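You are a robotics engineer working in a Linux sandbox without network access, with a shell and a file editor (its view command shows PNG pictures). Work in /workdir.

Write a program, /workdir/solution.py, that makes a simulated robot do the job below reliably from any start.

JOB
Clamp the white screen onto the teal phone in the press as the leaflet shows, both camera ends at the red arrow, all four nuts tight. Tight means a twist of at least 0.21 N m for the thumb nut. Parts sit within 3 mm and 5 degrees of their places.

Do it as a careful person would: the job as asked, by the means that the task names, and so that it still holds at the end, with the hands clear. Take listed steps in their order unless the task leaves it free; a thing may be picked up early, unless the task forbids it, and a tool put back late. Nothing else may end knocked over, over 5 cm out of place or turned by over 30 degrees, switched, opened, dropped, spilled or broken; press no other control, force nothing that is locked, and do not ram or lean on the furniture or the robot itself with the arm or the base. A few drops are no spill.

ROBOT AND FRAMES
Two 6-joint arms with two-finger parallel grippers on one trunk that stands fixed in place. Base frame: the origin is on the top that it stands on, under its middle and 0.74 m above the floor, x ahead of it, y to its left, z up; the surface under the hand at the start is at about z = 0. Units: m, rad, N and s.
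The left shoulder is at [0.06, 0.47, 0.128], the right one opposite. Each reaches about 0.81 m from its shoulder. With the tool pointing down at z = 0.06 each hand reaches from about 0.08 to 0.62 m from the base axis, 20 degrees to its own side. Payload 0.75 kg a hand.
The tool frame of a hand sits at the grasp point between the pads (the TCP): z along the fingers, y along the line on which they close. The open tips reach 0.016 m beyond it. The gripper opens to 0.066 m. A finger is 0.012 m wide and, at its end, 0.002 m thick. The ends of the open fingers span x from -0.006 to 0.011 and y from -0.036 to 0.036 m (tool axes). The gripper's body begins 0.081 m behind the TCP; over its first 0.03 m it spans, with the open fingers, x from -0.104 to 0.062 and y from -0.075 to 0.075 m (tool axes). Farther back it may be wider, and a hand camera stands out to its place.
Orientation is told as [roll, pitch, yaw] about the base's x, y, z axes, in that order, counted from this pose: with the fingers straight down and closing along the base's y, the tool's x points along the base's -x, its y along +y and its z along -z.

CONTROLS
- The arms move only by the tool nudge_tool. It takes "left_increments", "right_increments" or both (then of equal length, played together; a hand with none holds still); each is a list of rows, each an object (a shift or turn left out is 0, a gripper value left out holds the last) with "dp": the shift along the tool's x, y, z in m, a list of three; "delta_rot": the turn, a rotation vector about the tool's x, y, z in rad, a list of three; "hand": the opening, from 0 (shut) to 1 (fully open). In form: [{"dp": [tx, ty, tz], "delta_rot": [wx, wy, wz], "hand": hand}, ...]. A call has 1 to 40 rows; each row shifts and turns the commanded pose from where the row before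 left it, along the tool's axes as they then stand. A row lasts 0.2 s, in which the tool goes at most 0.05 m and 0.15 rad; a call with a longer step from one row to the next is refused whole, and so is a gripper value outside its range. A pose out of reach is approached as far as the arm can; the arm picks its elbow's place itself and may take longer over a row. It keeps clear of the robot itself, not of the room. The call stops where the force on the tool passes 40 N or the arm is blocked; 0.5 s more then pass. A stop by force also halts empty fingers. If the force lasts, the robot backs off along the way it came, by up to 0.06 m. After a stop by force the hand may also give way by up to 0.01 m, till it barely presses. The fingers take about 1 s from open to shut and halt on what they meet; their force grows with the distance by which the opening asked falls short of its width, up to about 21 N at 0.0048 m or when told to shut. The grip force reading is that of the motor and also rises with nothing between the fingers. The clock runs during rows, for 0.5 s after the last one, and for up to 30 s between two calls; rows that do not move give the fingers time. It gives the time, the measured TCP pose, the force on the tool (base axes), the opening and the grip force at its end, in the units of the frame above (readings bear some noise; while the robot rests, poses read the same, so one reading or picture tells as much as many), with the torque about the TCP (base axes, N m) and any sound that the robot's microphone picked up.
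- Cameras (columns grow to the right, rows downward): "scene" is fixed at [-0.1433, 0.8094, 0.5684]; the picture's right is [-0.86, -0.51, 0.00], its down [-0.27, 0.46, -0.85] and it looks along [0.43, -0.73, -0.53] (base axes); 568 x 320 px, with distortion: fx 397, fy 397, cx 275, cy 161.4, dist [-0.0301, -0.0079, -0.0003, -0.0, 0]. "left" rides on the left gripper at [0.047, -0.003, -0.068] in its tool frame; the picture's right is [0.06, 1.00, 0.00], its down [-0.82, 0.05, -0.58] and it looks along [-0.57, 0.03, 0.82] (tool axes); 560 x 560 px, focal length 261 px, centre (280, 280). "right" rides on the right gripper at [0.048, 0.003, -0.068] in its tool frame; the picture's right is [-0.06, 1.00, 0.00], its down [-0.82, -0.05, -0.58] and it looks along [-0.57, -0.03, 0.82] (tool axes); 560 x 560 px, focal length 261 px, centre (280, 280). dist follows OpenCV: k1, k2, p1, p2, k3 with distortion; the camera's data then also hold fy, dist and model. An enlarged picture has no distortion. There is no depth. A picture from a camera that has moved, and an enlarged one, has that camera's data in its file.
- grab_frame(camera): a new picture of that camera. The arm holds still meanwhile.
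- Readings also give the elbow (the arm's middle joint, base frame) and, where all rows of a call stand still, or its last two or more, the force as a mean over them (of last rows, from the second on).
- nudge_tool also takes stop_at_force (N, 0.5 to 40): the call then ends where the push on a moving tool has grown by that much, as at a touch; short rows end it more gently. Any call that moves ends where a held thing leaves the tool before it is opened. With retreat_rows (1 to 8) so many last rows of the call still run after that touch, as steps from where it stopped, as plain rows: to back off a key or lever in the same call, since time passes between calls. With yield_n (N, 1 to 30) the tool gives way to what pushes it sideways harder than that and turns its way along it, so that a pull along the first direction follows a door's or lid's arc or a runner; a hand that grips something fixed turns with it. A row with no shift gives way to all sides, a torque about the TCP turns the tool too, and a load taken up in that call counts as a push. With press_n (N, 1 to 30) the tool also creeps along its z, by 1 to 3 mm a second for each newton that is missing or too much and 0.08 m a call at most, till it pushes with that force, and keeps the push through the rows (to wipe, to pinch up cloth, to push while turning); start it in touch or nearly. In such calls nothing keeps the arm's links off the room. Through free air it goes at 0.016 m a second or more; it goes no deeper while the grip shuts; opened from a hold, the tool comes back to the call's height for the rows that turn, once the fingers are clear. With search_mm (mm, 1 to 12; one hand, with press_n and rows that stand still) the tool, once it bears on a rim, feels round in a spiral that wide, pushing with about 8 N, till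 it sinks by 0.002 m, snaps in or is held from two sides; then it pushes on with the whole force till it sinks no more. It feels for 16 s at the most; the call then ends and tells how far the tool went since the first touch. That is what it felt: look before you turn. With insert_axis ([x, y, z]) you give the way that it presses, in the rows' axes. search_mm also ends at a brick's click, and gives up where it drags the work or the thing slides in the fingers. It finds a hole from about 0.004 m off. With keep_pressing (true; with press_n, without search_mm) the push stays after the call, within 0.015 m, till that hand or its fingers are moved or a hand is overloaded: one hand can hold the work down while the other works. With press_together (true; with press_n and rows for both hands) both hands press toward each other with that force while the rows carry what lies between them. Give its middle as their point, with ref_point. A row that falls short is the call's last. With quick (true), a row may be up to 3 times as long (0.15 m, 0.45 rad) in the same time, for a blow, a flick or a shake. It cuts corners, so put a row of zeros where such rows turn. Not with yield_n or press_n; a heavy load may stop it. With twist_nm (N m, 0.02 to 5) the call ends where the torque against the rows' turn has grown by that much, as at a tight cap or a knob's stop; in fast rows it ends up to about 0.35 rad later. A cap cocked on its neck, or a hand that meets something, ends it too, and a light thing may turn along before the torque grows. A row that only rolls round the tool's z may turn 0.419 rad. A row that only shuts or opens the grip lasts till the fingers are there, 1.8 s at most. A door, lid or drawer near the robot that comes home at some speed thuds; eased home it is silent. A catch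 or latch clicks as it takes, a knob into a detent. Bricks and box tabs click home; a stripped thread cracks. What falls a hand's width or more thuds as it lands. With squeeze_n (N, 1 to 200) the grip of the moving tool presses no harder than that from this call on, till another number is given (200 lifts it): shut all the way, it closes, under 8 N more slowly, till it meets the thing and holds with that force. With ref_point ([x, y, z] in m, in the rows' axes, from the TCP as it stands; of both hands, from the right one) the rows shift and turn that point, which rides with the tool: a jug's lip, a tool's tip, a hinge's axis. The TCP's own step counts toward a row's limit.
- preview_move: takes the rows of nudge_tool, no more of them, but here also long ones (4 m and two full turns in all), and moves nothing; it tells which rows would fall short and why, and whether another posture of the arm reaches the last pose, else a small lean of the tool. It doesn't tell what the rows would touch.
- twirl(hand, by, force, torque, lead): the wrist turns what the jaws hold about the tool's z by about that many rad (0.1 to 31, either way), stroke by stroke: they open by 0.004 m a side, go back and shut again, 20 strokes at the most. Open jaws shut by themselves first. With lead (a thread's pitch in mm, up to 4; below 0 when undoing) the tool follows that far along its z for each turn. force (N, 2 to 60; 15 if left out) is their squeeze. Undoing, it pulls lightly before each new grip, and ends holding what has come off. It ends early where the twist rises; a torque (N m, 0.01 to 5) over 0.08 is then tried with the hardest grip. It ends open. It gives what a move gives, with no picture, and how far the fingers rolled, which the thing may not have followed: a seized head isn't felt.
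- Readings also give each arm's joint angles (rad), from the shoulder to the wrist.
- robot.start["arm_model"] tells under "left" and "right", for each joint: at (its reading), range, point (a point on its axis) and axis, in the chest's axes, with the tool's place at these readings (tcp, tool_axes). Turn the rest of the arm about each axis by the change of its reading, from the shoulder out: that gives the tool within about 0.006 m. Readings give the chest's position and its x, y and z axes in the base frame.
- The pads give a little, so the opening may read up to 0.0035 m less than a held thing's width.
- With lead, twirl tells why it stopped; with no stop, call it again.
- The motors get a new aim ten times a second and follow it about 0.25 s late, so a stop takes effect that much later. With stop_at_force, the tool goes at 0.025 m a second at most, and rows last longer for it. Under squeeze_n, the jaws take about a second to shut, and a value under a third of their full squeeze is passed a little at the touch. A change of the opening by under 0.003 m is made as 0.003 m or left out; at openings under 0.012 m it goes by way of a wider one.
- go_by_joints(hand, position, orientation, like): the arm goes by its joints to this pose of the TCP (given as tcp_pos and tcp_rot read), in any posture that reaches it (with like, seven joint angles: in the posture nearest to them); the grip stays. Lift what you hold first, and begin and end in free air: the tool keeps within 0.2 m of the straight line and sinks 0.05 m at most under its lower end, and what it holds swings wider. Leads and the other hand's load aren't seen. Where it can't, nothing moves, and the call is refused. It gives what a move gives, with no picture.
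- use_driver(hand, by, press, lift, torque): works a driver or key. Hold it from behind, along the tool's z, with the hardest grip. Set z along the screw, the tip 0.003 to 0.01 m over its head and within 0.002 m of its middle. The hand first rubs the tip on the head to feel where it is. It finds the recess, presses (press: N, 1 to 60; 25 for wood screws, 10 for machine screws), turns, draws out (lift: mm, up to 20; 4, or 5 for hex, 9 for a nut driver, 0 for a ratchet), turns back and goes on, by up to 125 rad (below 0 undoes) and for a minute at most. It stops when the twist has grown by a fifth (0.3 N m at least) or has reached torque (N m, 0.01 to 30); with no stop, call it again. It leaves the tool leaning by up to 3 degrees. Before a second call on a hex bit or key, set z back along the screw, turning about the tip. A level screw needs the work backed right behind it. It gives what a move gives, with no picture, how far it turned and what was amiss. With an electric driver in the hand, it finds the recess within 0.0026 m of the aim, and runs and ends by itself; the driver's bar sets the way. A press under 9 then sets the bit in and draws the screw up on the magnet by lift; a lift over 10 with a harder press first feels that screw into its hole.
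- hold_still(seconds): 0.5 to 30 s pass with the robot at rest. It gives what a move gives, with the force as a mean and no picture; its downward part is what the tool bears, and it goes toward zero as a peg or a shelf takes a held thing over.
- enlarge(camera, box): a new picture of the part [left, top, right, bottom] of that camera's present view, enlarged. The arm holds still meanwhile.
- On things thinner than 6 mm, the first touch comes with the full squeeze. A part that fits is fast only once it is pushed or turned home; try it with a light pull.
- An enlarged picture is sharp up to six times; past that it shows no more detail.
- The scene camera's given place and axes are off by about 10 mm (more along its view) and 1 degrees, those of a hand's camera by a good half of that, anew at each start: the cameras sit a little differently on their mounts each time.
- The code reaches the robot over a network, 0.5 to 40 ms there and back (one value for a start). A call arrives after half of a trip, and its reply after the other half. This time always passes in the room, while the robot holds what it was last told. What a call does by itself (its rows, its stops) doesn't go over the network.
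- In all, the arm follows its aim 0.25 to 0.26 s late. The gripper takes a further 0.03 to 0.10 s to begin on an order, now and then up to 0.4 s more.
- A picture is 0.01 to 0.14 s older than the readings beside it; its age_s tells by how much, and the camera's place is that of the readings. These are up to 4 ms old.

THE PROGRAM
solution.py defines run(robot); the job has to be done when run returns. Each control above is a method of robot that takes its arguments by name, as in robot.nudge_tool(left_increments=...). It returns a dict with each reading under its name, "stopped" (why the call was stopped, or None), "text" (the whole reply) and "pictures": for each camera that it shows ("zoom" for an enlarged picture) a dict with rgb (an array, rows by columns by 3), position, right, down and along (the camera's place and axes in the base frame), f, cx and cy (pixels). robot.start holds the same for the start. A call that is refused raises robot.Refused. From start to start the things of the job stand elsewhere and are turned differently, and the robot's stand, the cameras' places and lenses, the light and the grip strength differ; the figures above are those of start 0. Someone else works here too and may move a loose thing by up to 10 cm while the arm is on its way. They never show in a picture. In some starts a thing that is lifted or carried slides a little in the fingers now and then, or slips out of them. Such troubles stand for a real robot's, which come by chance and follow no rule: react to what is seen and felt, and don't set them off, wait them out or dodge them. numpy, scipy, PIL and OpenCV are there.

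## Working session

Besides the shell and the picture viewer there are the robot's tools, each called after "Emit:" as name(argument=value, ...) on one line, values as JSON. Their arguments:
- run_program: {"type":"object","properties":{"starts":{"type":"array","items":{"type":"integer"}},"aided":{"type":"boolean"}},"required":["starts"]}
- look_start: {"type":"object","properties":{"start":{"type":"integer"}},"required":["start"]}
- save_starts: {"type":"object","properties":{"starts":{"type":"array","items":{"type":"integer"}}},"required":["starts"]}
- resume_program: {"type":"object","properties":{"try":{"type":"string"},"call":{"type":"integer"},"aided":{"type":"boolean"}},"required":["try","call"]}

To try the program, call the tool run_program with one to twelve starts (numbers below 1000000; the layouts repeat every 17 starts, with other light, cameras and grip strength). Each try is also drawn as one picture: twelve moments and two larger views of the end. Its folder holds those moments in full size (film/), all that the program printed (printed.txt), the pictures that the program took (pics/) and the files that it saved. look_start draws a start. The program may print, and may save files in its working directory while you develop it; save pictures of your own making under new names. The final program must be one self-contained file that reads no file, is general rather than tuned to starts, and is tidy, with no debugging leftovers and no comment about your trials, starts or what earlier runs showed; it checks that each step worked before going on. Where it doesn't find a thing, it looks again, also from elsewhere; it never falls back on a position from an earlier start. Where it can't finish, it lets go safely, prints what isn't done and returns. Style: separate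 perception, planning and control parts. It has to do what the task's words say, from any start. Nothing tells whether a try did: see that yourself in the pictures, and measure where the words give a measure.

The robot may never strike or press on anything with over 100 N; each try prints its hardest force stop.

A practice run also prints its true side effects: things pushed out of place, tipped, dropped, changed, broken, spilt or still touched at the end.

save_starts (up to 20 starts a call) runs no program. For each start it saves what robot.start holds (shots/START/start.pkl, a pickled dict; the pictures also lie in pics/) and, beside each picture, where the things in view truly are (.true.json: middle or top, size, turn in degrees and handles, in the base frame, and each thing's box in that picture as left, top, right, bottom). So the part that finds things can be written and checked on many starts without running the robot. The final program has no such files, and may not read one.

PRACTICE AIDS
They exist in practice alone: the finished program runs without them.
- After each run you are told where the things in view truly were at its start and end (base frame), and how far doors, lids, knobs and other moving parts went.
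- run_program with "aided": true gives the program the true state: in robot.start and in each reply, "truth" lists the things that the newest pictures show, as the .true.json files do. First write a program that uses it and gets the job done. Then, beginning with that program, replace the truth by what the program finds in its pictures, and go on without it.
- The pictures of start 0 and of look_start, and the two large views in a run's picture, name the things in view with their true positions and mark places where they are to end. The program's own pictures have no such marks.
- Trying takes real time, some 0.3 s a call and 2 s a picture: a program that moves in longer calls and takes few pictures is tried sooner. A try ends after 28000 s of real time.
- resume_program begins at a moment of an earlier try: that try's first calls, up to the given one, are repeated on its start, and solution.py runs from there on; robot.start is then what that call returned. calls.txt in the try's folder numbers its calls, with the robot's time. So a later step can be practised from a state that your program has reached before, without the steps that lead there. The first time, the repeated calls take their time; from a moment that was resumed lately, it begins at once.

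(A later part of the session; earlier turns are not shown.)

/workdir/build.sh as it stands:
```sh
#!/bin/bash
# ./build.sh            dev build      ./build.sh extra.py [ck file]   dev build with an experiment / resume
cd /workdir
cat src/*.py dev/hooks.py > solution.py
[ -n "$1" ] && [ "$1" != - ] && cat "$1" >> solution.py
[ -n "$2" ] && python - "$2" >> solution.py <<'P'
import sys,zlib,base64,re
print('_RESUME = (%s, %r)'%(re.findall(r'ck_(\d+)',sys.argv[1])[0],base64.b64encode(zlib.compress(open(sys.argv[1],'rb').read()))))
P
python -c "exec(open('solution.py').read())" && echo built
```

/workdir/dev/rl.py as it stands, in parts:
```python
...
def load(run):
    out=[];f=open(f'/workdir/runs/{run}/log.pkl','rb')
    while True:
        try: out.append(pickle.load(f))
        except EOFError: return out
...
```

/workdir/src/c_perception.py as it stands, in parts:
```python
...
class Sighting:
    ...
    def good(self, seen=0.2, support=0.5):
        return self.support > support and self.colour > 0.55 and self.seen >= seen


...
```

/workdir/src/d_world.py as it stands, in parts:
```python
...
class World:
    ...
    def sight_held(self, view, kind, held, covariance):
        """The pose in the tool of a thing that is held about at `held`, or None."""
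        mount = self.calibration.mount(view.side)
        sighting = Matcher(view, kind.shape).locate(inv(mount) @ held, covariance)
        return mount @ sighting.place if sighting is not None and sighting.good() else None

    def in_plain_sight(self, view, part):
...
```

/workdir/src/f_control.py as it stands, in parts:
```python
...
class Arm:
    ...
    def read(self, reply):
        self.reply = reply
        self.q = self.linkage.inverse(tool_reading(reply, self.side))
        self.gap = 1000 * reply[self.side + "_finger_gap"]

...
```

```bash
cd /workdir; cat src/f_control.py src/g_job.py dev/hooks.py
```

```text
# ======================================================================================
# Control
# ======================================================================================

def tool_reading(reply, side):
    turn = Rotation.from_euler("xyz", reply[side + "_tcp_rot"]).as_matrix()
    return pose(1000 * np.array(reply[side + "_tcp_pos"]), turn @ FINGERS_DOWN)


def camera_reading(picture):
    left, _, right = np.linalg.svd(np.c_[picture["right"], picture["down"], picture["along"]])
    return pose(1000 * np.array(picture["position"]), left @ right)


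class Stopped(Trouble):
    """A move ended early."""


class Arm:
    """Moves one arm to true poses in spite of the friction in its soft joints.

    A joint comes to rest short of its aim by its `FRICTION` band, so each is aimed that much
    beyond its goal. The robot takes only steps from its last aim, which it does not report;
    `aim` is the estimate of that, with the variance `doubt` for each joint.
    """

    FRICTION = np.array([0.003, 0.016, 0.0085, 0.003, 0.0045, 0.004])
    SCATTER = (0.0012 + 0.2 * FRICTION) ** 2

    def __init__(self, robot, side, calibration):
        self.robot, self.side, self.calibration = robot, side, calibration
        self.linkage = calibration.linkages[side]
        self.reply = self.q = self.gap = self.aim = self.doubt = None
        self.read(robot.start)
        self.take_aim_as_reached()

    def read(self, reply):
        self.reply = reply
        self.q = self.linkage.inverse(tool_reading(reply, self.side))
        self.gap = 1000 * reply[self.side + "_finger_gap"]

    def take_aim_as_reached(self):
        self.aim, self.doubt = self.linkage.forward(self.q), np.full(6, 0.01 ** 2)

    def tool(self):
        return self.calibration.tool(self.side, self.q)

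    def lead(self):
        return self.linkage.inverse(self.aim) - self.q

    def joints(self, tool):
        q = self.calibration.joints(self.side, tool)
        if q is None:
            raise Trouble(f"a pose is out of the {self.side} arm's reach")
        return q

    def send(self, rows, **options):
        for first in range(0, len(rows), 40):
            self.read(self.robot.nudge_tool(**{self.side + "_increments": rows[first:first + 40]},
                                            **options))
            if self.reply["stopped"] or "out of reach" in self.reply["text"]:
                self.take_aim_as_reached()
                raise Stopped(self.reply["stopped"] or "the arm fell short")

    def rows_to(self, q):
        """The rows that take the aim straight to these joint angles."""
        aim = self.linkage.forward(q)
        shift, turn = aim[:3, 3] - self.aim[:3, 3], to_twist(inv(self.aim) @ aim)[3:]
        count = int(np.ceil(max(norm(shift) / 48, norm(turn) / 0.145, 1)))
        axes = [self.aim[:3, :3] @ cv2.Rodrigues(turn * k / count)[0] for k in range(count)]
        self.aim = aim
        return [{"dp": (shift @ axis / count / 1000).tolist(), "delta_rot": (turn / count).tolist()}
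                for axis in axes]

    def follow(self, path, gap=None, touching=False, **options):
        """Passes through these joint angles and comes to rest at the last."""
        ways = path[-1] - np.array([*path[::-1], self.q])
        heading = np.array([way[np.argmax(abs(way) > 2 * band) or -1]
                            for way, band in zip(ways.T, self.FRICTION)])
        moving, start = abs(heading) > 0.001, self.q
        lead = np.where(moving, self.FRICTION * np.sign(heading), self.lead())
        rows = [row for q in path for row in self.rows_to(q + lead)] + [{}]
        if gap is not None:
            rows[0]["hand"] = gap / WIDE_OPEN
        self.send(rows, **options)
        if not touching:
            slid = moving & (abs(self.q - start) > 0.004)
            self.doubt += (0.00015 * norm(ways[-1] * (10, 20, 20, 10, 10, 10)) + 0.001) ** 2
            gain = np.where(slid, self.doubt / (self.doubt + self.SCATTER), 0)
            likely = (self.lead() - gain * (self.lead() - lead)).clip(-1.8 * self.FRICTION,
                                                                      1.8 * self.FRICTION)
            self.aim, self.doubt = self.linkage.forward(self.q + likely), self.doubt * (1 - gain)

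    def glide(self, tool, step=12.0, **options):
        """Goes straight to a pose, by about `step` for each row."""
        start = self.tool()
        shift, turn = (tool - start)[:3, 3], to_twist(inv(start) @ tool)[3:]
        count = int(np.ceil(max(norm(shift) / step, norm(turn) / 0.1, 1)))
        self.follow([self.joints(shifted(start @ from_twist(np.r_[0, 0, 0, share * turn]), share * shift))
                     for share in np.linspace(0, 1, count + 1)[1:]], **options)

    def lift(self, height, step=12.0, **options):
        """Goes straight up by that much, or as far as the arm reaches."""
        for share in (1, 0.8, 0.6, 0.4):
            tool = raised(self.tool(), share * height)
            q = self.calibration.joints(self.side, tool)
            if q is not None and q[2] > Linkage.ELBOW_BEND + 0.2:
                return self.glide(tool, step, **options)
        raise Trouble(f"the {self.side} arm cannot lift its hand")

    def feel_in(self, width, force):
        """Feels in a spiral for the opening under what the hand holds, and pushes it down."""
        down = (self.tool()[:3, :3].T @ (0, 0, -1)).tolist()
        try:
            self.send([{}] * 3, press_n=force, search_mm=width, insert_axis=down)
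        except Stopped:
            return
        self.take_aim_as_reached()

    def set_gap(self, gap, **options):
        self.send([{"hand": float(np.clip(gap / WIDE_OPEN, 0, 1))}, {}], **options)

    def picture(self, box=None):
        """A view from the hand's camera at rest, enlarged to a box of pixels if one is given."""
        self.send([{}])
        if box is None:
            picture = self.robot.grab_frame(camera=self.side)["pictures"][self.side]
        else:
            picture = self.robot.enlarge(camera=self.side, box=box)["pictures"]["zoom"]
        return View(picture, self.side, self.q, self.gap)


# ======================================================================================
# The job
# ======================================================================================

OUTLOOKS = ((15, 360, 250, -5), (50, 380, 250, 0), (78, 330, 250, -10), (70, 160, 220, -20),
            (10, 160, 220, -20))
PARKED = (-5, 250, 220, 0)
PRESS_VIEWS = ((230, 0.0, 0.0), (210, 1.3, 0.0), (210, 2.4, 0.1), (250, 0.0, 0.4),
               (210, -1.3, 0.0), (210, -2.4, 0.1), (190, 0.5, 0.2))


class Job:
    def __init__(self, robot):
        start = robot.start
        self.robot = robot
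        self.lenses = {side: start["pictures"][side] for side in SHOULDERS}
        self.calibration = Calibration(
            {side: Linkage(shoulder) for side, shoulder in SHOULDERS.items()},
            {side: inv(tool_reading(start, side)) @ camera_reading(lens)
             for side, lens in self.lenses.items()})
        self.world = World(self.calibration)
        self.planner = Planner(self.world)
        self.arms = {side: Arm(robot, side, self.calibration) for side in SHOULDERS}
        self.parked = set()
        self.carried = None

    # ---- Getting about and looking ----------------------------------------------------

    def travel(self, arm, q, gap=None):
        for other in self.arms.values():
            if other is not arm:
                self.park(other)
        self.parked.discard(arm)
        self.move(arm, q, gap)

    def move(self, arm, q, gap=None):
        path = self.planner.route(arm.side, arm.q, q, max(arm.gap, gap or 0), self.carried)
        if path is None:
            raise Trouble(f"the {arm.side} arm has no clear way")
        arm.follow(path, gap=gap)

    def park(self, arm):
        if arm not in self.parked:
            self.move(arm, self.planner.outlook(arm.side, *PARKED))
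            self.parked.add(arm)

    def look(self, arm, points=None):
        """A view, enlarged about these points of the base frame if any are given."""
        box = None
        if points is not None:
            lens = self.lenses[arm.side]
            seen = transform(inv(arm.tool() @ self.calibration.mount(arm.side)), points)
            pixels = seen[:, :2] / seen[:, 2:].clip(10) * lens["f"] + (lens["cx"], lens["cy"])
            full = lens["rgb"].shape[0]
            size = int(max(np.ptp(pixels, axis=0).max() + 40, full / 4))
            if size < 0.85 * full:
                corner = (pixels.min(0) + pixels.max(0) - size) / 2
                left, top = corner.clip(0, full - size).astype(int).tolist()
                box = [left, top, left + size, top + size]
        return self.world.prepare(arm.picture(box))

    def survey(self):
        """Calibrates both arms against the press, and maps the table."""
        world, views = self.world, []
        for arm in self.arms.values():
            own = []
            for outlook in OUTLOOKS:
                self.travel(arm, self.planner.outlook(arm.side, *outlook))
                own.append(arm.picture())
            world.table_colours[arm.side] = table_colour_of(
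                own, [self.calibration.camera(view) for view in own])
            for view in own[:3]:
                world.learn_mount(view)
            views += [world.prepare(view) for view in own]
        if not world.find_press(views):
            raise Trouble("the press is not to be seen")
        missed = [view for view in views if world.sight_press(view) is None]
        for view in missed:
            world.sight_press(view)
        world.find_leaflet(views)
        for arm in reversed(self.arms.values()):
            for distance, swing, tilt in PRESS_VIEWS:
                q = self.planner.viewpoint(arm.side, transform(self.calibration.press(), BASE.middle),
                                           distance, swing, tilt)
                if q is not None:
                    self.travel(arm, q)
                    views.append(self.look(arm))
                    world.sight_press(views[-1])
        world.find_leaflet(views)
        for kind in (PLATE, *FLATS, *SMALL):
            world.scan(views, kind)

    # ---- Taking and putting -----------------------------------------------------------

    def take(self, arm, plan):
        """Picks the plan's part up; False if it turned out to lie elsewhere."""
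        world, part = self.world, plan.part
        kind, grip, planned = part.kind, GRIPS[part.kind], part.place
        rise = self.planner.rise(kind, part.place)
        self.travel(arm, arm.joints(raised(part.place @ plan.grasp, rise)), WIDE_OPEN)
        view = self.look(arm)
        for other in {kind, *SMALL}:
            world.scan([view], other)
        change = to_twist(inv(planned) @ part.place)
        if part not in world.parts or norm(change[:2]) > 12 or abs(change[5]) > 0.3:
            return False
        ready = kind.height - grip.tips + 10
        arm.glide(raised(part.place @ plan.grasp, ready))
        view = self.look(arm, transform(part.place, kind.outline))
        sighting = world.sight(view, kind, part.place,
                               spread(2, 1.5, 0.012, min(0.08, 2 / kind.radius) * (kind.period > 0)),
                               [part])
        if sighting is None:
            world.scan([self.look(arm)], kind)
            arm.lift(rise / 2)
            return False
        part.place = levelled(self.calibration.camera(view) @ sighting.place)
        target = part.place @ plan.grasp
        note("ready", error(arm.tool(), target))
        arm.set_gap(grip.width + grip.spare)
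        if norm((arm.tool() - target)[:2, 3]) > 2.5:
            arm.glide(raised(target, ready - 5))
            note("ready", error(arm.tool(), target))
        arm.glide(target, 6.0)
        note("take", kind.name, show(sighting), "at", part.place[:3, 3], "err", error(arm.tool(), target))
        held = inv(arm.tool()) @ part.place
        arm.set_gap(0, squeeze_n=grip.squeeze)
        note("gap", arm.gap)
        if not grip.width - 5 < arm.gap < grip.width + 2.5:
            arm.set_gap(grip.width + grip.spare)
            arm.lift(rise)
            raise Trouble(f"the fingers did not close on the {kind.name}")
        part.held = True
        self.carried = kind, shifted(held, (0, -(held @ np.r_[0, 0, 0, 1] - inv(plan.grasp)[:, 3])[1], 0))
        arm.lift(rise)
        return True

    def check_hold(self, arm):
        """Measures how the carried thing sits in the fingers."""
        kind, held = self.carried
        view = self.look(arm, transform(arm.tool() @ held, kind.outline))
        spin = min(0.06, 2 / kind.radius) * (kind.period > 0)
        for covariance in (spread(1.5, 1.5, 0.025, spin), spread(4, 4, 0.12, 2 * spin)):
            seen = self.world.sight_held(view, kind, held, covariance)
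            if seen is not None:
                note("hold", error(seen, held))
                self.carried = kind, seen
                return view
        raise Trouble(f"the {kind.name} is not to be seen in the fingers")

    def fit(self, arm, plan):
        """Puts the carried part into its seat."""
        world, part, seat = self.world, plan.part, plan.seat
        kind, grip = part.kind, GRIPS[part.kind]
        self.check_hold(arm)
        press = self.calibration.press()
        rise = self.planner.rise(kind, seat)
        self.travel(arm, arm.joints(raised(press @ seat @ inv(self.carried[1]), rise)))
        seen = world.sight_press(self.look(arm), self.carried)
        note("press", seen is not None and error(seen, press))
        press = self.calibration.press() if seen is None else seen
        entry = max(grip.entry, 0)
        arm.glide(raised(press @ seat @ inv(self.carried[1]), entry + 10))
        self.check_hold(arm)
        seen = world.sight_press(self.look(arm), self.carried)
        note("press", seen is not None and error(seen, press))
        press = press if seen is None else seen
        target = press @ seat @ inv(self.carried[1])
        note("ready", error(arm.tool(), target), "room", self.planner.clearance(target, arm.gap))
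        arm.glide(raised(target, entry + 3), 4.0)
        note("above", error(arm.tool(), target))
        if kind in FLATS:
            arm.glide(raised(target, 2.5), 4.0, touching=True)
        else:
            arm.glide(raised(target, max(entry - 8, -2)), 3.0, touching=True)
            miss = error(arm.tool(), target)
            note("try", miss, arm.reply[arm.side + "_wrist_force"])
            if miss[2] > entry - 3.5:
                arm.feel_in(3, 6)
                note("felt", error(arm.tool(), target), arm.reply["text"].split("touch:")[-1][:30])
            if error(arm.tool(), target)[2] > 1.5:
                arm.glide(raised(target, -1), 5.0, touching=True)
        note("down", error(arm.tool(), target), arm.reply[arm.side + "_wrist_force"])
        self.release(arm, plan)
        part.seat = seat
        self.calibration.loosen_press(0.5, 0.004)
        note("open", error(arm.tool(), target))
        arm.lift(rise)
        note("up", error(arm.tool(), target))
        view = self.look(arm)
        seen = world.sight_press(view)
        note("press", seen is not None and error(seen, press))
        press = self.calibration.press() if seen is None else seen
        s = world.sight(view, kind, press @ seat, spread(1.5, 3, .04, .03 * (kind.period > 0)), [part])
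        note("RESULT", show(s), s and error(self.calibration.camera(view) @ s.place, press @ seat))

    def release(self, arm, plan):
        arm.set_gap(GRIPS[plan.part.kind].width + 6)
        plan.part.held, self.carried = False, None

    def put_down(self, arm, plan):
        """Sets the carried part down on the table."""
        kind = plan.part.kind
        self.check_hold(arm)
        target = plan.goal @ inv(self.carried[1])
        rise = self.planner.rise(kind, plan.goal)
        self.travel(arm, arm.joints(raised(target, rise)))
        arm.glide(raised(target, 12))
        arm.glide(raised(target, -1), 4.0, touching=True)
        plan.part.place = levelled(arm.tool() @ self.carried[1], 0)
        self.release(arm, plan)
        arm.lift(rise)

    def fit_all(self, kind):
        for _ in range(20):
            seats = self.world.free_seats(kind)
            if not seats:
                return
            parts = self.world.loose(kind)
            if not parts:
                raise Trouble(f"no {kind.name} is to be seen")
            plan = self.planner.fitting(parts, seats)
            if plan is None:
                raise Trouble(f"no arm can bring a {kind.name} to its seat")
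            arm = self.arms[plan.side]
            note("PLAN", kind.name, plan.side, "cost %.2f" % plan.cost, "tilt %.0f" % np.degrees(np.pi - tilt_of(plan.grasp)),
                 "seat" if plan.seat is not None else "table", plan.goal[:2, 3])
            if self.take(arm, plan):
                (self.put_down if plan.seat is None else self.fit)(arm, plan)
                checkpoint(self)

    def work(self):
        if not self.world.has_press:
            self.survey()
            checkpoint(self)
        for kind in (BLOCK, *FLATS, SLEEVE, PLATE):
            self.fit_all(kind)


def run(robot):
    Job(robot).work()


# ---- development hooks ----
import pickle, io, os, sys, traceback, base64, zlib
np.set_printoptions(precision=2, suppress=True, linewidth=200)
_LOG = []
_STATE = {"calls": 0, "time": 0.0, "out": None}


def note(*args):
    print("[%d %.0fs]" % (_STATE["calls"], _STATE["time"]), *[round(float(a), 2) if isinstance(a, float) else a for a in args], file=_STATE["out"] or sys.stdout, flush=True)


def show(s):
    return 'None' if s is None else 'sup %.2f col %.2f seen %.2f' % (s.support, s.colour, s.seen)


def error(a, b):
    return np.r_[(a - b)[:3, 3], np.degrees(Rotation.from_matrix(a[:3, :3] @ b[:3, :3].T).as_rotvec())]


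class _Pickler(pickle.Pickler):
    def persistent_id(self, obj):
        if isinstance(obj, Kind):
            return obj.name
        if isinstance(obj, _Recorder):
            return "robot"
        if isinstance(obj, type) and obj in (Job, Arm, World, Planner, Calibration, Linkage, Part, Transfer):
            return "class " + obj.__name__
        if isinstance(obj, np.ndarray) and obj.ndim == 3 and obj.dtype == np.uint8:
            return "rgb %d" % obj.shape[0]


def dump_job(job):
    f = io.BytesIO()
    _Pickler(f, 2).dump(job)
    return f.getvalue()


def load_job(data, robot):
    class U(pickle.Unpickler):
        def persistent_load(self, name):
            if name == "robot":
                return robot
            if name.startswith("class "):
                return globals()[name[6:]]
            if name.startswith("rgb "):
                return np.zeros((int(name[4:]),) * 2 + (3,), np.uint8)
            return [k for k in list(globals().values()) if isinstance(k, Kind) and k.name == name][0]
    return U(io.BytesIO(data)).load()


def checkpoint(job):
    if _STATE["out"]:
        open("ck_%d.pkl" % _STATE["calls"], "wb").write(dump_job(job))
    note("checkpoint")


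def _slim(r):
    r = dict(r)
    r["pictures"] = {k: {**p, "rgb": cv2.imencode(".png", p["rgb"])[1].tobytes()} for k, p in (r.get("pictures") or {}).items()}
    return r


class _Recorder:
    def __init__(self, robot):
        self._robot, self.start, self.Refused = robot, robot.start, robot.Refused
        self._file = open("log.pkl", "wb")
        pickle.dump(("start", {}, _slim(robot.start)), self._file)

    def __getattr__(self, name):
        def call(**kw):
            _STATE["calls"] += 1
            r = getattr(self._robot, name)(**kw)
            _STATE["time"] = r.get("time", _STATE["time"])
            if r.get("truth"):
                _STATE["truth"] = r["truth"]
            pickle.dump((name, kw, _slim(r)), self._file)
            self._file.flush()
            odd = [l for l in r["text"].split("\n") if any(w in l for w in ("sound", "reach", "stop", "left the"))]
            if odd or r["stopped"]:
                note("ODD", name, r["stopped"], odd)
            return r
        return call


_RESUME = None


def _main(job):
    job.work()


def run(robot):
    _STATE["out"] = open("out.txt", "w")
    robot = _Recorder(robot)
    began = time.time()
    try:
        if _RESUME:
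            _STATE["calls"] = _RESUME[0]
            job = load_job(zlib.decompress(base64.b64decode(_RESUME[1])), robot)
        else:
            job = Job(robot)
        _main(job)
    except Exception:
        note(traceback.format_exc())
        print(traceback.format_exc().strip().split("\n")[-1])
    note("end; real %.0f s, cpu %.0f s" % (time.time() - began, time.process_time()))
```

```bash
cd /workdir; ls runs; ls runs/017_start5; cat runs/017_start5/out.txt | tail -40; cat tmp/v.py tmp/t.py dev/ck.py dev/rl.py dev/off.py; ls pics tmp | head -80; nproc; free -g
```

```text
002_start1
003_start0
004_start0
005_start7
005_start9
006_start9
007_start9
008_start9
009_start9
010_start9
011_start9
012_start9
013_start9
014_start100
014_start101
014_start102
014_start103
014_start104
014_start105
014_start106
014_start107
015_start9
016_start9
017_start0
017_start5
017_start9
calls.txt
ck_103.pkl
ck_129.pkl
ck_156.pkl
ck_183.pkl
ck_211.pkl
ck_237.pkl
ck_263.pkl
ck_289.pkl
ck_316.pkl
ck_75.pkl
film
film.png
log.pkl
out.txt
pics
printed.txt
solution.py
[302 433s] hold [ 0.24 -0.39 -0.14  0.39 -0.83 -0.05]
[305 440s] press [ 1.5   0.33  0.1  -0.15  0.07  0.01]
[308 442s] hold [ 0.01  0.36  0.11  0.19 -0.1  -0.22]
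[310 443s] press [-0.13  0.14 -0.06  0.11 -0.    0.05]
[310 443s] ready [ 1.88  0.69 11.34 -0.13 -0.56 -0.05] room -0.48
[311 444s] above [ 0.26  0.94  5.76  0.05  0.18 -0.06]
[312 446s] down [ 0.25  0.72  3.16  0.05  0.18 -0.05] [1.5, -1.9, 3.9]
[313 447s] open [ 0.25  0.72  2.86  0.04  0.18 -0.11]
[314 449s] up [-0.03  1.74 36.94  0.83  0.37 -0.21]
[316 449s] press [-0.25  0.   -0.09 -0.07  0.06 -0.09]
[316 449s] RESULT sup 0.99 col 1.00 seen 1.00 [ 0.04  0.59 -0.02  0.12  0.08  0.05]
[316 449s] checkpoint
[316 449s] PLAN sleeve right cost 0.00 tilt 0 seat [185.4  -78.06]
[323 463s] ready [-1.27  1.05 20.13 -0.44 -0.07  0.16]
[325 466s] ready [ 0.51  0.07 15.51 -0.13  0.01  0.28]
[326 467s] take sleeve sup 0.94 col 1.00 seen 1.00 at [ 250.94 -167.48    0.46] err [ 0.54 -0.67 -0.84  0.09  0.16 -0.22]
[327 468s] gap 16.7
[330 471s] hold [-0.17  0.02 -0.37 -0.02  0.01  0.  ]
[333 474s] press [-0.06 -0.84  0.8   0.1  -0.07  0.16]
[336 475s] Traceback (most recent call last):
  File "solution.py", line 1854, in run
    _main(job)
    ~~~~~^^^^^
  File "solution.py", line 1841, in _main
    job.work()
    ~~~~~~~~^^
  File "solution.py", line 1746, in work
    self.fit_all(kind)
    ~~~~~~~~~~~~^^^^^^
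  File "solution.py", line 1738, in fit_all
    (self.put_down if plan.seat is None else self.fit)(arm, plan)
    ~~~~~~~~~~~~~~~~~~~~~~~~~~~~~~~~~~~~~~~~~~~~~~~~~~^^^^^^^^^^^
  File "solution.py", line 1673, in fit
    self.check_hold(arm)
    ~~~~~~~~~~~~~~~^^^^^
  File "solution.py", line 1658, in check_hold
    raise Trouble(f"the {kind.name} is not to be seen in the fingers")
<run_path>.Trouble: the sleeve is not to be seen in the fingers

[336 475s] end; real 471 s, cpu 40 s
# v.py RUN ncols size idx...   (idx = call number as in out.txt; shows the last picture at or before it)
exec(open('/workdir/dev/rl.py').read())
import re
run=sys.argv[1];log=load(run);off=int(re.findall(r'\[(\d+) ',open(f'/workdir/runs/{run}/out.txt').readline())[0]) if '_RESUME = (' in open(f'/workdir/runs/{run}/solution.py').read() else 0
if off: off=int(re.findall(r'_RESUME = \((\d+)',open(f'/workdir/runs/{run}/solution.py').read())[0])
S=int(sys.argv[3]);ims=[]
for a in sys.argv[4:]:
    i=min(int(a)-off,len(log)-1)
    while not log[i][2]['pictures']: i-=1
    im=cv2.resize(np.ascontiguousarray(pic(log[i][2])['rgb'][::-1,::-1]),(S,S),interpolation=cv2.INTER_AREA);im=(255*(im/255)**.8).astype('u1')
    cv2.putText(im,str(i+off),(5,25),0,0.8,(255,0,0),2);ims.append(im)
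montage(ims,int(sys.argv[2]))
# t.py RUN name first last : truth of a thing per call
exec(open('/workdir/dev/rl.py').read())
import re
run=sys.argv[1];log=load(run);m=re.findall(r'_RESUME = \((\d+)',open(f'/workdir/runs/{run}/solution.py').read());off=int(m[0]) if m else 0
for i in range(int(sys.argv[3]),min(int(sys.argv[4])+1,len(log)+off)):
    n,kw,r=log[i-off];a='left' if 'left_increments' in kw or kw.get('hand')=='left' else 'right'
    if n in('grab_frame','enlarge'): continue
    p=np.array(r[a+'_tcp_pos']);T=[t for t in r.get('truth',[]) if sys.argv[2] in t['name']];T.sort(key=lambda t:norm(np.array(t['centre'])-p))
    print(i,r['time'],a[0],p*1e3,'gap %.1f grip %.0f'%(r[a+'_finger_gap']*1e3,r[a+'_gripper_force']),[(np.array(t['centre'])*1e3,t['yaw'],t['tilt']) for t in T[:1]],r['stopped'] or '')
exec(open('/workdir/dev/rl.py').read())
exec(open('/workdir/dev/hooks.py').read())
def job_at(run,n): return load_job(open(f'/workdir/runs/{run}/ck_{n}.pkl','rb').read(),None)
# read a run's log
exec(open('/workdir/dev/off.py').read())
def load(run):
    out=[];f=open(f'/workdir/runs/{run}/log.pkl','rb')
    while True:
        try: out.append(pickle.load(f))
        except EOFError: return out
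def pic(r):
    p=list(r['pictures'].values())[0];return {**p,'rgb':cv2.imdecode(np.frombuffer(p['rgb'],'u1'),1)}
def joints(log,side):
    aim=rdt(log[0][2],side);out=[]
    for i,(n,kw,r) in enumerate(log):
        if n!='nudge_tool' or side+'_increments' not in kw: continue
        for row in kw[side+'_increments']: aim=aim@from_twist(np.r_[np.array(row.get('dp',(0,0,0)))*1e3,row.get('delta_rot',(0,0,0))])
        M=rdt(r,side)
        out.append((i,len(kw[side+'_increments']),LK[side].inverse(aim),LK[side].inverse(M),aim,M,r))
        if r['stopped']: aim=M
    return out
# offline helpers
import pickle,sys,glob
from PIL import Image
for f in sorted(glob.glob('/workdir/src/*.py')): exec(compile(open(f).read(),f,'exec'))
np.set_printoptions(precision=2,suppress=True,linewidth=170)
LK={'left':Linkage((60,470,128)),'right':Linkage((60,-470,128))}
def rdt(r,a): return pose(np.array(r[a+'_tcp_pos'])*1e3,Rotation.from_euler('xyz',r[a+'_tcp_rot']).as_matrix()@FINGERS_DOWN)
def campose(p):
    u,_,v=np.linalg.svd(np.c_[p['right'],p['down'],p['along']]);return pose(np.array(p['position'])*1e3,u@v)
def mkview(l): a=l['arm'];return View(l['pic'],a,LK[a].inverse(rdt(l['r'],a)),l['r'][a+'_finger_gap']*1e3)
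PAL=np.array([(128,0,128),(190,170,120),(255,255,255),(70,90,120),(0,0,0),(0,0,255),(0,220,255),(0,130,110),(255,0,0),(255,220,0),(60,60,60)],np.uint8)
def draw(v,items,S=1,labels=False,screens=()):
    im=cv2.resize(PAL[v.labels] if labels else v.rgb,None,fx=S,fy=S,interpolation=cv2.INTER_CUBIC)
    for sh,T in items:
        e,p,_=Matcher(v,sh,screens).visible(T)
        for pts,c in((e[:,:3],(0,255,0)),(sh.patches[p],(255,0,255))):
            for u in v.project(transform(T,pts)): cv2.circle(im,tuple((((u+.5)*S-.5)*8).astype(int)),7,c,-1,cv2.LINE_AA,3)
    return np.ascontiguousarray(im[::-1,::-1])
def montage(ims,nc,path='/workdir/tmp/a.png',size=None):
    ims=[cv2.resize(i,(size,size),interpolation=cv2.INTER_AREA) if size else i for i in ims]
    while len(ims)%nc: ims.append(ims[0]*0)
    Image.fromarray(np.vstack([np.hstack(ims[i:i+nc]) for i in range(0,len(ims),nc)])).save(path)
def show(s): return 'None' if s is None else 'sup %.2f col %.2f seen %.2f merit %.2f'%(s.support,s.colour,s.seen,s.merit)
pics:

tmp:
a.png
a1.py
a10.py
a11.py
a12.py
a13.py
a2.py
a3.py
a4.py
a5.py
a6.py
a7.py
a8.py
a9.py
b.png
b1.py
b2.py
b3.py
b4.py
b5.py
c1.py
c2.py
c3.py
d1.py
d2.py
d3.py
d4.py
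d5.py
d6.py
fits.pkl
m.py
mont.py
plot.py
poses.pkl
scene0.png
scene1.png
t.py
v.py
2
               total        used        free      shared  buff/cache   available
Mem:               3           0           3           0           0           3
Swap:              0           0           0
```

View /workdir/start0/pics/000_scene.png

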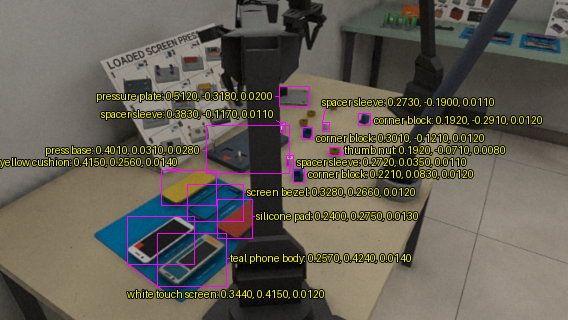

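```bash
cd /workdir; python - <<'P'
import re
p='src/d_world.py';s=open(p).read()
s=s.replace("""        return mount @ sighting.place if sighting is not None and sighting.good() else None
""","""        sure = sighting is not None and sighting.seen > 0.2 and sighting.support > 0.5
        return mount @ sighting.place if sure else None
""")
open(p,'w').write(s)
P
./build.sh - runs/017_start5/ck_316.pkl; sed -n 1,12p runs/017_start5/calls.txt; tail -3 runs/017_start5/calls.txt
```

```text
built
1 4.2 s nudge_tool
2 7.4 s nudge_tool
3 8.2 s nudge_tool
4 8.2 s grab_frame
5 11.2 s nudge_tool
6 11.9 s nudge_tool
7 11.9 s grab_frame
8 14.5 s nudge_tool
9 15.2 s nudge_tool
10 15.2 s grab_frame
11 17.4 s nudge_tool
12 18.1 s nudge_tool
334 474.7 s nudge_tool
335 475.4 s nudge_tool
336 475.5 s enlarge
```

Emit:
resume_program(try="017_start5", call=316, aided=true)

```text
start 5: the program ran to its end; ended at 623 s after 140 calls; force stops 0; side effects: none; picture: runs/018_start5/film.png
truly, at the start (base frame, m): press base middle [0.256, -0.012, 0.028], turned -165.0 degrees; silicone pad middle [0.285, 0.18, 0.013], turned -84.0 degrees; teal phone body middle [0.271, 0.329, 0.014], turned -84.0 degrees; screen bezel middle [0.373, 0.188, 0.012], turned -84.0 degrees; white touch screen middle [0.359, 0.338, 0.012], turned -84.0 degrees; yellow cushion middle [0.461, 0.197, 0.014], turned -84.0 degrees; corner block middle [0.243, -0.341, 0.012], turned 142.0 degrees; spacer sleeve middle [0.177, -0.265, 0.011], turned 175.0 degrees; corner block middle [0.113, -0.216, 0.012], turned 76.0 degrees; spacer sleeve middle [0.48, 0.07, 0.011], turned -4.0 degrees; corner block middle [0.273, -0.256, 0.012], turned 102.0 degrees; spacer sleeve middle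 [0.251, -0.168, 0.011], turned -73.0 degrees; corner block middle [0.448, -0.151, 0.012], turned -81.0 degrees; spacer sleeve middle [0.338, -0.463, 0.011], turned 159.0 degrees; pressure plate middle [0.512, -0.38, 0.02], turned -3.0 degrees; thumb nut middle [0.409, -0.024, 0.008], turned 145.0 degrees
truly, at the end (base frame, m): press base middle [0.256, -0.012, 0.028], turned -165.0 degrees; silicone pad middle [0.256, -0.012, 0.02], turned 15.0 degrees; teal phone body middle [0.257, -0.012, 0.025], turned -165.0 degrees; screen bezel middle [0.256, -0.011, 0.029], turned 15.0 degrees; white touch screen middle [0.256, -0.011, 0.031], turned -165.0 degrees; yellow cushion middle [0.256, -0.011, 0.036], turned 15.0 degrees; corner block middle [0.193, -0.002, 0.024], turned 105.0 degrees; spacer sleeve middle [0.352, -0.033, 0.029], turned 126.0 degrees; corner block middle [0.306, 0.029, 0.024], turned 15.0 degrees; spacer sleeve middle [0.327, 0.055, 0.029], turned -80.0 degrees; corner block middle [0.319, -0.021, 0.024], turned -75.0 degrees; spacer sleeve middle [0.161, 0.01, 0.029], turned -66.0 degrees; pressure plate middle [0.257, -0.012, 0.062], turned 15.0 degrees; thumb nut middle [0.409, -0.024, 0.008], turned 145.0 degrees; thumb nut middle [0.469, -0.093, 0.008], turned 49.0 degrees; thumb nut middle [0.346, -0.239, 0.008], turned 89.0 degrees
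```

```bash
cd /workdir; cat runs/018_start5/out.txt | cut -c1-190; ls runs/018_start5
```

```text
[316 0s] PLAN sleeve right cost 0.00 tilt 0 seat [185.4  -78.06]
[323 463s] ready [-0.43  0.72 19.46 -0.23  0.06  0.57]
[325 466s] take sleeve sup 0.94 col 1.00 seen 1.00 at [ 251.   -167.75    0.62] err [-0.61 -0.19 -1.39 -0.25  0.36 -0.05]
[326 467s] gap 16.7
[329 470s] hold [ 0.21  0.02 -0.12 -0.05  0.26  0.  ]
[332 473s] press [-0.21 -0.89  0.85  0.1  -0.06  0.21]
[335 475s] hold [ 0.1  -0.02 -0.14  0.04  0.07  0.  ]
[337 476s] press [-0.27  0.14 -0.24 -0.02  0.04  0.07]
[337 476s] ready [-0.17 -0.08 48.   -0.35 -0.34 -0.32] room 4.5
[338 477s] above [-0.29 -0.25 39.77 -0.18 -0.15  0.2 ]
[339 478s] try [-0.11  0.59 30.03 -0.07 -0.17  0.21] [0.7, 3.3, 5.5]
[340 481s] down [-0.    0.9   0.1   0.2  -0.24  0.23] [2.0, 6.3, 12.4]
[341 483s] open [ 0.1   1.    0.3   0.2  -0.24  0.29]
[342 484s] up [ 0.05 -0.61 52.91 -0.38 -0.04  0.31]
[344 485s] press [ 0.18  0.1  -0.04  0.01  0.08  0.04]
[344 485s] RESULT sup 0.95 col 1.00 seen 0.74 [-0.33  0.18  2.73  0.27 -0.22 -0.  ]
[344 485s] checkpoint
[344 485s] PLAN sleeve right cost 0.02 tilt 0 seat [351.39 -32.86]
[350 492s] ready [-2.76  0.12 19.88  0.27  0.02  0.11]
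[352 494s] ready [ 0.02  0.23 15.74 -0.13  0.14 -0.  ]
[353 496s] take sleeve sup 0.93 col 1.00 seen 1.00 at [ 177.71 -264.03   -0.09] err [ 0.81  1.35 -1.41 -0.05  0.1  -0.27]
[354 497s] gap 15.8
[357 500s] hold [ 0.07  0.07  0.23 -0.17  0.09 -0.  ]
[360 504s] press [ 0.73  0.77  0.35  0.01  0.08 -0.2 ]
[363 506s] hold [ 0.15 -0.01 -0.3   0.01 -0.02  0.  ]
[365 507s] press [-0.04 -0.23  0.04 -0.07  0.03 -0.01]
[365 507s] ready [-0.01 -0.17 43.63 -0.14  0.2  -0.18] room 4.22
[366 508s] above [ 0.69  0.55 41.42  0.19 -0.18 -0.07]
[367 510s] try [-0.21 -0.39 29.7  -0.13  0.15 -0.06] [3.7, 4.6, 5.7]
[368 512s] down [-0.02  0.07  0.53 -0.01  0.13 -0.03] [4.7, 6.1, 13.0]
[369 514s] open [-0.02 -0.03  0.53 -0.01  0.13 -0.03]
[370 516s] up [-1.3  -1.09 47.13 -0.64  0.55  0.04]
[372 516s] press [-0.34 -0.07 -0.18  0.03 -0.06  0.01]
[372 516s] RESULT sup 0.95 col 1.00 seen 0.75 [ 0.03  0.19  1.61  0.32 -0.64 -0.  ]
[372 516s] checkpoint
[372 516s] PLAN sleeve right cost 0.04 tilt 0 seat [161.29  10.22]
[378 524s] ready [-1.68  0.94 21.02  0.54  0.42 -0.09]
[380 528s] take sleeve sup 0.94 col 1.00 seen 1.00 at [ 338.56 -462.72   -0.4 ] err [ 0.38 -0.36  0.36 -0.03 -0.07 -0.2 ]
[381 529s] gap 15.8
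[384 532s] hold [-0.21  0.05 -0.33 -0.1   0.28 -0.  ]
[387 538s] press [-0.92  0.27  0.24  0.01  0.   -0.02]
[390 540s] hold [ 0.08 -0.02 -0.04  0.07  0.1  -0.  ]
[392 540s] press [ 0.16  0.16 -0.25  0.01 -0.   -0.01]
[392 540s] ready [-0.79 -0.5  41.12 -0.8  -0.3   0.09] room 4.17
[393 542s] above [-0.78  0.3  38.6  -0.31  0.09  0.22]
[394 543s] try [-0.3  -0.63 26.67 -0.67  0.14 -0.29] [0.5, 3.1, 5.6]
[395 545s] down [-0.25 -0.2   0.79 -0.08  0.02 -0.39] [1.6, 9.0, 16.9]
[396 546s] open [-0.15 -0.2   0.89 -0.08  0.02 -0.39]
[397 548s] up [-0.07 -1.05 47.72 -0.71  0.18 -0.31]
[399 549s] press [ 0.13 -0.08  0.19 -0.08  0.   -0.01]
[399 549s] RESULT sup 1.00 col 1.00 seen 0.79 [ 0.19 -0.61  1.84  0.27  0.02 -0.  ]
[399 549s] checkpoint
[399 549s] PLAN sleeve left cost 0.32 tilt 12 seat [326.71  56.31]
[406 563s] ready [-2.91  0.21 16.42  0.16  0.31 -0.17]
[408 566s] ready [-1.52  1.3  14.1   0.41  0.29 -0.12]
[409 568s] take sleeve sup 0.93 col 1.00 seen 1.00 at [479.5   69.86  -0.22] err [ 0.56 -0.1  -0.11 -0.05 -0.03  0.25]
[410 569s] gap 15.8
[413 572s] hold [-0.16 -0.03 -0.26 -0.11  0.45  0.02]
[416 576s] press [-0.68 -0.9  -0.11  0.1  -0.08 -0.12]
[419 578s] hold [ 0.07 -0.02 -0.01  0.06  0.09 -0.01]
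[421 579s] press [ 0.13  0.02 -0.02 -0.    0.    0.02]
[421 579s] ready [-0.37  0.28 49.2   0.33 -0.23 -0.21] room 3.95
[422 580s] above [-0.67 -0.56 44.21 -0.34 -0.08  0.21]
[423 582s] try [ 0.09  1.45 32.7  -0.21 -0.06  0.37] [1.7, -2.7, 5.1]
[424 584s] down [-0.27 -0.09  2.93 -0.45 -0.06  0.18] [1.8, -1.5, 4.7]
[425 585s] open [-0.57 -0.39  1.93 -0.54 -0.15  0.09]
[426 587s] up [-2.03 -0.16 56.82 -0.4   0.34 -0.18]
[428 588s] press [ 0.57  0.16  0.19  0.02  0.09 -0.  ]
[428 588s] RESULT sup 0.96 col 1.00 seen 0.82 [ 0.13  1.18  3.86 -0.98  0.05  0.  ]
[428 588s] checkpoint
[428 588s] PLAN pressure plate right cost 0.04 tilt 0 seat [255.81 -11.74]
[435 599s] ready [ 0.99 -0.51 32.29 -0.01  0.4   0.22]
[437 602s] take pressure plate sup 0.98 col 1.00 seen 0.56 at [ 512.45 -379.34   -2.03] err [-1.11 -0.66 -0.12  0.09  0.   -0.27]
[438 603s] gap 19.8
[441 606s] hold [ 0.57 -0.08 -0.7  -0.39 -0.49 -0.06]
[444 613s] press False
[447 614s] hold [-0.21  0.45  6.01 -0.57 -1.98  0.06]
[449 615s] press False
[449 615s] ready [-0.64 -1.09 14.84  0.43 -2.04  0.25] room 22.31
[450 617s] above [ 0.11 -0.76 18.01 -0.04  0.31  0.08]
[451 618s] try [ 0.79 -0.09  6.8  -0.29  0.13 -0.08] [1.3, 2.7, -1.0]
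[452 619s] down [ 0.49  0.13  3.29  0.03  0.03 -0.03] [4.0, 8.2, 16.0]
[453 621s] open [ 0.78  0.13  3.09  0.08 -0.19 -0.03]
[454 622s] up [ 1.69 -0.36 36.05 -0.11 -0.36 -0.51]
[456 623s] press False
[456 623s] RESULT sup 0.96 col 1.00 seen 0.35 [ 2.28  1.57  1.72  2.17  0.48 -0.22]
[456 623s] checkpoint
[456 623s] end; real 204 s, cpu 10 s
calls.txt
ck_344.pkl
ck_372.pkl
ck_399.pkl
ck_428.pkl
ck_456.pkl
film
film.png
log.pkl
out.txt
pics
printed.txt
solution.py
```

View /workdir/runs/018_start5/film.png

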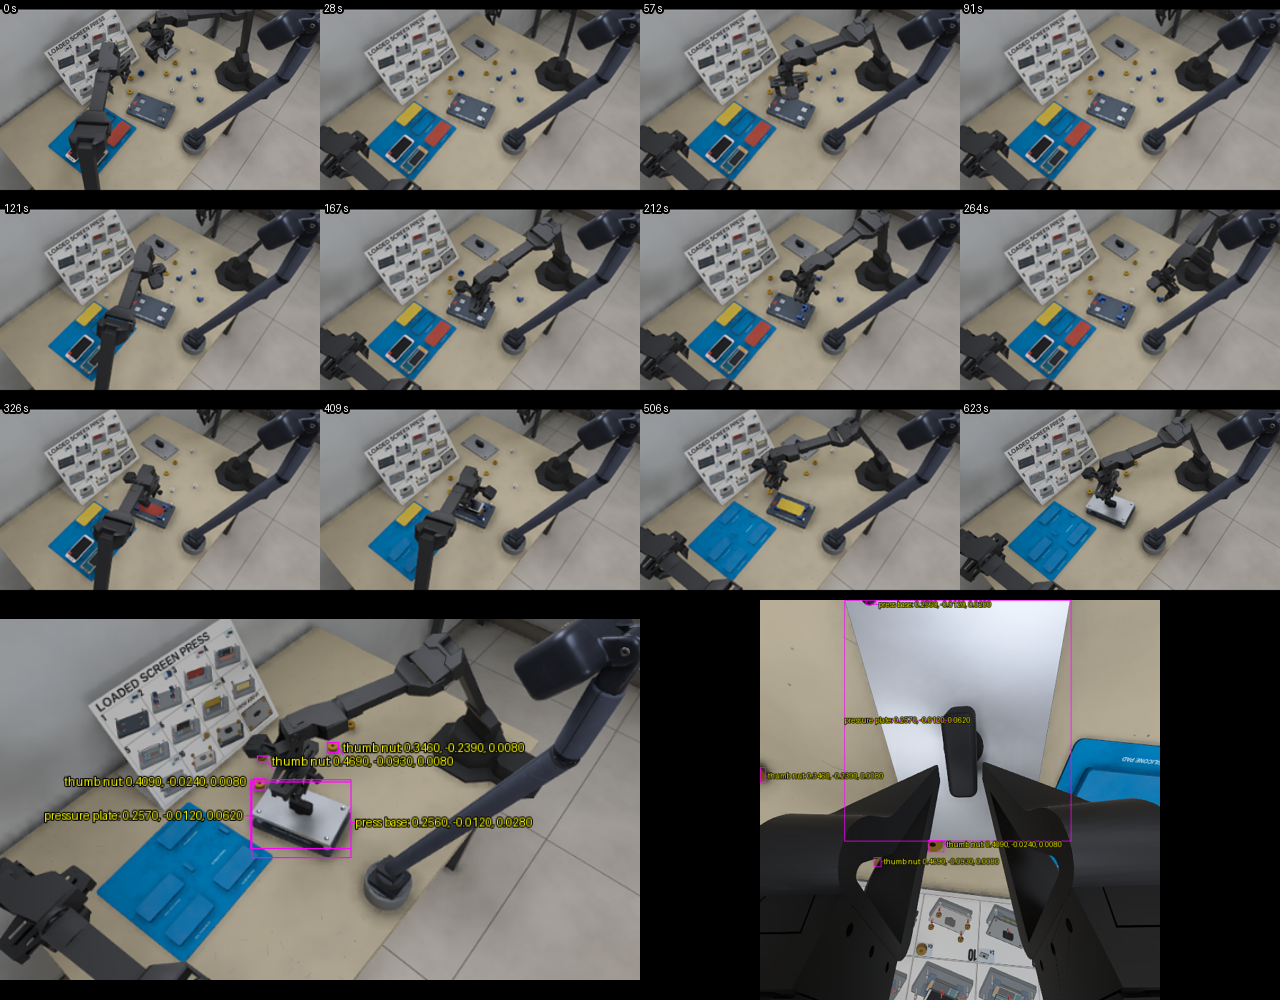

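```bash
cd /workdir; python tmp/t.py 018_start5 plate 436 456; python - <<'P'
exec(open('/workdir/dev/rl.py').read())
log=load('018_start5')
for t in log[-1][2]['truth']: print(t)
for t in log[0][2]['truth']: print(t)
P
python tmp/v.py 018_start5 3 500 437 441 444 447 449 456
```

```text
436 600.1 r [ 515.4 -380.    64.7] gap 37.5 grip 0 [(array([ 512., -380.,   20.]), -3.0, 0)] 
437 602.0 r [ 513.4 -380.5   33.4] gap 37.5 grip 0 [(array([ 512., -380.,   20.]), -3.0, 0)] 
438 603.4 r [ 513.6 -380.1   33.1] gap 19.8 grip 33 [(array([ 512., -380.,   20.]), -3.0, 0)] 
439 605.3 r [ 510.9 -380.4   90.6] gap 19.8 grip 33 [(array([ 509., -380.,   78.]), -3.0, 1)] 
440 606.0 r [ 511.1 -380.3   91. ] gap 19.8 grip 33 [(array([ 509., -380.,   78.]), -3.0, 1)] 
442 611.9 r [256.6 -12.6  96.7] gap 19.8 grip 33 [(array([255., -14.,  78.]), 15.0, 2)] 
443 612.7 r [256.6 -12.6  96.6] gap 19.8 grip 33 [(array([255., -14.,  78.]), 15.0, 2)] 
445 613.7 r [258.2 -11.6  92.3] gap 19.8 grip 33 [(array([257., -12.,  74.]), 15.0, 2)] 
446 614.5 r [258.2 -11.6  92.3] gap 19.8 grip 34 [(array([257., -12.,  74.]), 15.0, 2)] 
448 615.3 r [258.2 -11.7  92.4] gap 19.8 grip 32 [(array([257., -13.,  74.]), 15.0, 2)] 
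450 616.6 r [258.9 -11.3  95.6] gap 19.8 grip 34 [(array([257., -12.,  77.]), 15.0, 1)] 
451 617.9 r [259.6 -10.7  84.4] gap 19.8 grip 33 [(array([257., -12.,  66.]), 15.0, 1)] 
452 619.0 r [259.3 -10.5  80.9] gap 20.1 grip 33 [(array([257., -11.,  63.]), 15.0, 2)] 
453 621.2 r [259.6 -10.5  80.7] gap 23.9 grip 0 [(array([257., -12.,  62.]), 15.0, 3)] 
454 622.5 r [260.5 -10.8 113.6] gap 23.9 grip 0 [(array([257., -12.,  62.]), 15.0, 3)] 
455 623.3 r [260.6 -10.6 114. ] gap 23.9 grip 0 [(array([257., -12.,  62.]), 15.0, 3)] 
{'name': 'press base', 'centre': [0.256, -0.012, 0.028], 'size': [0.204, 0.128, 0.056], 'yaw': -165.0, 'tilt': 0, 'foot_top_z': [0.0, 0.056]}
{'name': 'silicone pad', 'centre': [0.256, -0.012, 0.02], 'size': [0.124, 0.058, 0.004], 'yaw': 15.0, 'tilt': 0, 'foot_top_z': [0.018, 0.022]}
{'name': 'teal phone body', 'centre': [0.257, -0.012, 0.025], 'size': [0.124, 0.058, 0.006], 'yaw': -165.0, 'tilt': 0, 'foot_top_z': [0.022, 0.029]}
{'name': 'screen bezel', 'centre': [0.256, -0.011, 0.029], 'size': [0.124, 0.058, 0.002], 'yaw': 15.0, 'tilt': 0, 'foot_top_z': [0.028, 0.03]}
{'name': 'white touch screen', 'centre': [0.256, -0.011, 0.031], 'size': [0.124, 0.058, 0.003], 'yaw': -165.0, 'tilt': 0, 'foot_top_z': [0.03, 0.033]}
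{'name': 'yellow cushion', 'centre': [0.256, -0.011, 0.036], 'size': [0.124, 0.058, 0.006], 'yaw': 15.0, 'tilt': 0, 'foot_top_z': [0.033, 0.039]}
{'name': 'corner block', 'centre': [0.193, -0.002, 0.024], 'size': [0.024, 0.024, 0.024], 'yaw': 105.0, 'tilt': 0, 'foot_top_z': [0.012, 0.036]}
{'name': 'spacer sleeve', 'centre': [0.352, -0.033, 0.029], 'size': [0.018, 0.018, 0.021], 'yaw': 126.0, 'tilt': 0, 'foot_top_z': [0.018, 0.039]}
{'name': 'corner block', 'centre': [0.306, 0.029, 0.024], 'size': [0.024, 0.024, 0.024], 'yaw': 15.0, 'tilt': 0, 'foot_top_z': [0.012, 0.036]}
{'name': 'spacer sleeve', 'centre': [0.327, 0.055, 0.029], 'size': [0.018, 0.018, 0.021], 'yaw': -80.0, 'tilt': 0, 'foot_top_z': [0.018, 0.039]}
{'name': 'corner block', 'centre': [0.319, -0.021, 0.024], 'size': [0.024, 0.024, 0.024], 'yaw': -75.0, 'tilt': 0, 'foot_top_z': [0.012, 0.036]}
{'name': 'spacer sleeve', 'centre': [0.185, -0.079, 0.029], 'size': [0.018, 0.018, 0.021], 'yaw': -57.0, 'tilt': 0, 'foot_top_z': [0.018, 0.039]}
{'name': 'corner block', 'centre': [0.206, -0.052, 0.024], 'size': [0.024, 0.024, 0.024], 'yaw': -165.0, 'tilt': 0, 'foot_top_z': [0.012, 0.036]}
{'name': 'spacer sleeve', 'centre': [0.161, 0.01, 0.029], 'size': [0.018, 0.018, 0.021], 'yaw': -66.0, 'tilt': 0, 'foot_top_z': [0.018, 0.039]}
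{'name': 'pressure plate', 'centre': [0.257, -0.012, 0.062], 'size': [0.2, 0.12, 0.04], 'yaw': 15.0, 'tilt': 3, 'foot_top_z': [0.039, 0.085]}
{'name': 'thumb nut', 'centre': [0.409, -0.024, 0.008], 'size': [0.028, 0.028, 0.015], 'yaw': 145.0, 'tilt': 0, 'foot_top_z': [0.0, 0.015]}
{'name': 'press base', 'centre': [0.256, -0.012, 0.028], 'size': [0.204, 0.128, 0.056], 'yaw': -165.0, 'tilt': 0, 'foot_top_z': [0.0, 0.056]}
{'name': 'silicone pad', 'centre': [0.256, -0.012, 0.02], 'size': [0.124, 0.058, 0.004], 'yaw': 15.0, 'tilt': 0, 'foot_top_z': [0.018, 0.022]}
{'name': 'teal phone body', 'centre': [0.257, -0.012, 0.025], 'size': [0.124, 0.058, 0.006], 'yaw': -165.0, 'tilt': 0, 'foot_top_z': [0.022, 0.029]}
{'name': 'screen bezel', 'centre': [0.256, -0.011, 0.029], 'size': [0.124, 0.058, 0.002], 'yaw': 15.0, 'tilt': 0, 'foot_top_z': [0.028, 0.03]}
{'name': 'white touch screen', 'centre': [0.256, -0.011, 0.031], 'size': [0.124, 0.058, 0.003], 'yaw': -165.0, 'tilt': 0, 'foot_top_z': [0.03, 0.033]}
{'name': 'yellow cushion', 'centre': [0.256, -0.011, 0.036], 'size': [0.124, 0.058, 0.006], 'yaw': 15.0, 'tilt': 0, 'foot_top_z': [0.033, 0.039]}
{'name': 'corner block', 'centre': [0.193, -0.002, 0.024], 'size': [0.024, 0.024, 0.024], 'yaw': 105.0, 'tilt': 0, 'foot_top_z': [0.012, 0.036]}
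{'name': 'spacer sleeve', 'centre': [0.177, -0.265, 0.011], 'size': [0.018, 0.018, 0.021], 'yaw': 175.0, 'tilt': 0, 'foot_top_z': [0.0, 0.021]}
{'name': 'corner block', 'centre': [0.306, 0.029, 0.024], 'size': [0.024, 0.024, 0.024], 'yaw': 15.0, 'tilt': 0, 'foot_top_z': [0.012, 0.036]}
{'name': 'spacer sleeve', 'centre': [0.48, 0.07, 0.011], 'size': [0.018, 0.018, 0.021], 'yaw': -4.0, 'tilt': 0, 'foot_top_z': [0.0, 0.021]}
{'name': 'corner block', 'centre': [0.319, -0.021, 0.024], 'size': [0.024, 0.024, 0.024], 'yaw': -75.0, 'tilt': 0, 'foot_top_z': [0.012, 0.036]}
{'name': 'spacer sleeve', 'centre': [0.251, -0.168, 0.011], 'size': [0.018, 0.018, 0.021], 'yaw': -73.0, 'tilt': 0, 'foot_top_z': [0.0, 0.021]}
{'name': 'corner block', 'centre': [0.206, -0.052, 0.024], 'size': [0.024, 0.024, 0.024], 'yaw': -165.0, 'tilt': 0, 'foot_top_z': [0.012, 0.036]}
{'name': 'spacer sleeve', 'centre': [0.338, -0.463, 0.011], 'size': [0.018, 0.018, 0.021], 'yaw': 159.0, 'tilt': 0, 'foot_top_z': [0.0, 0.021]}
{'name': 'pressure plate', 'centre': [0.512, -0.38, 0.02], 'size': [0.2, 0.12, 0.04], 'yaw': -3.0, 'tilt': 0, 'foot_top_z': [0.0, 0.04]}
{'name': 'thumb nut', 'centre': [0.409, -0.024, 0.008], 'size': [0.028, 0.028, 0.015], 'yaw': 145.0, 'tilt': 0, 'foot_top_z': [0.0, 0.015]}
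```

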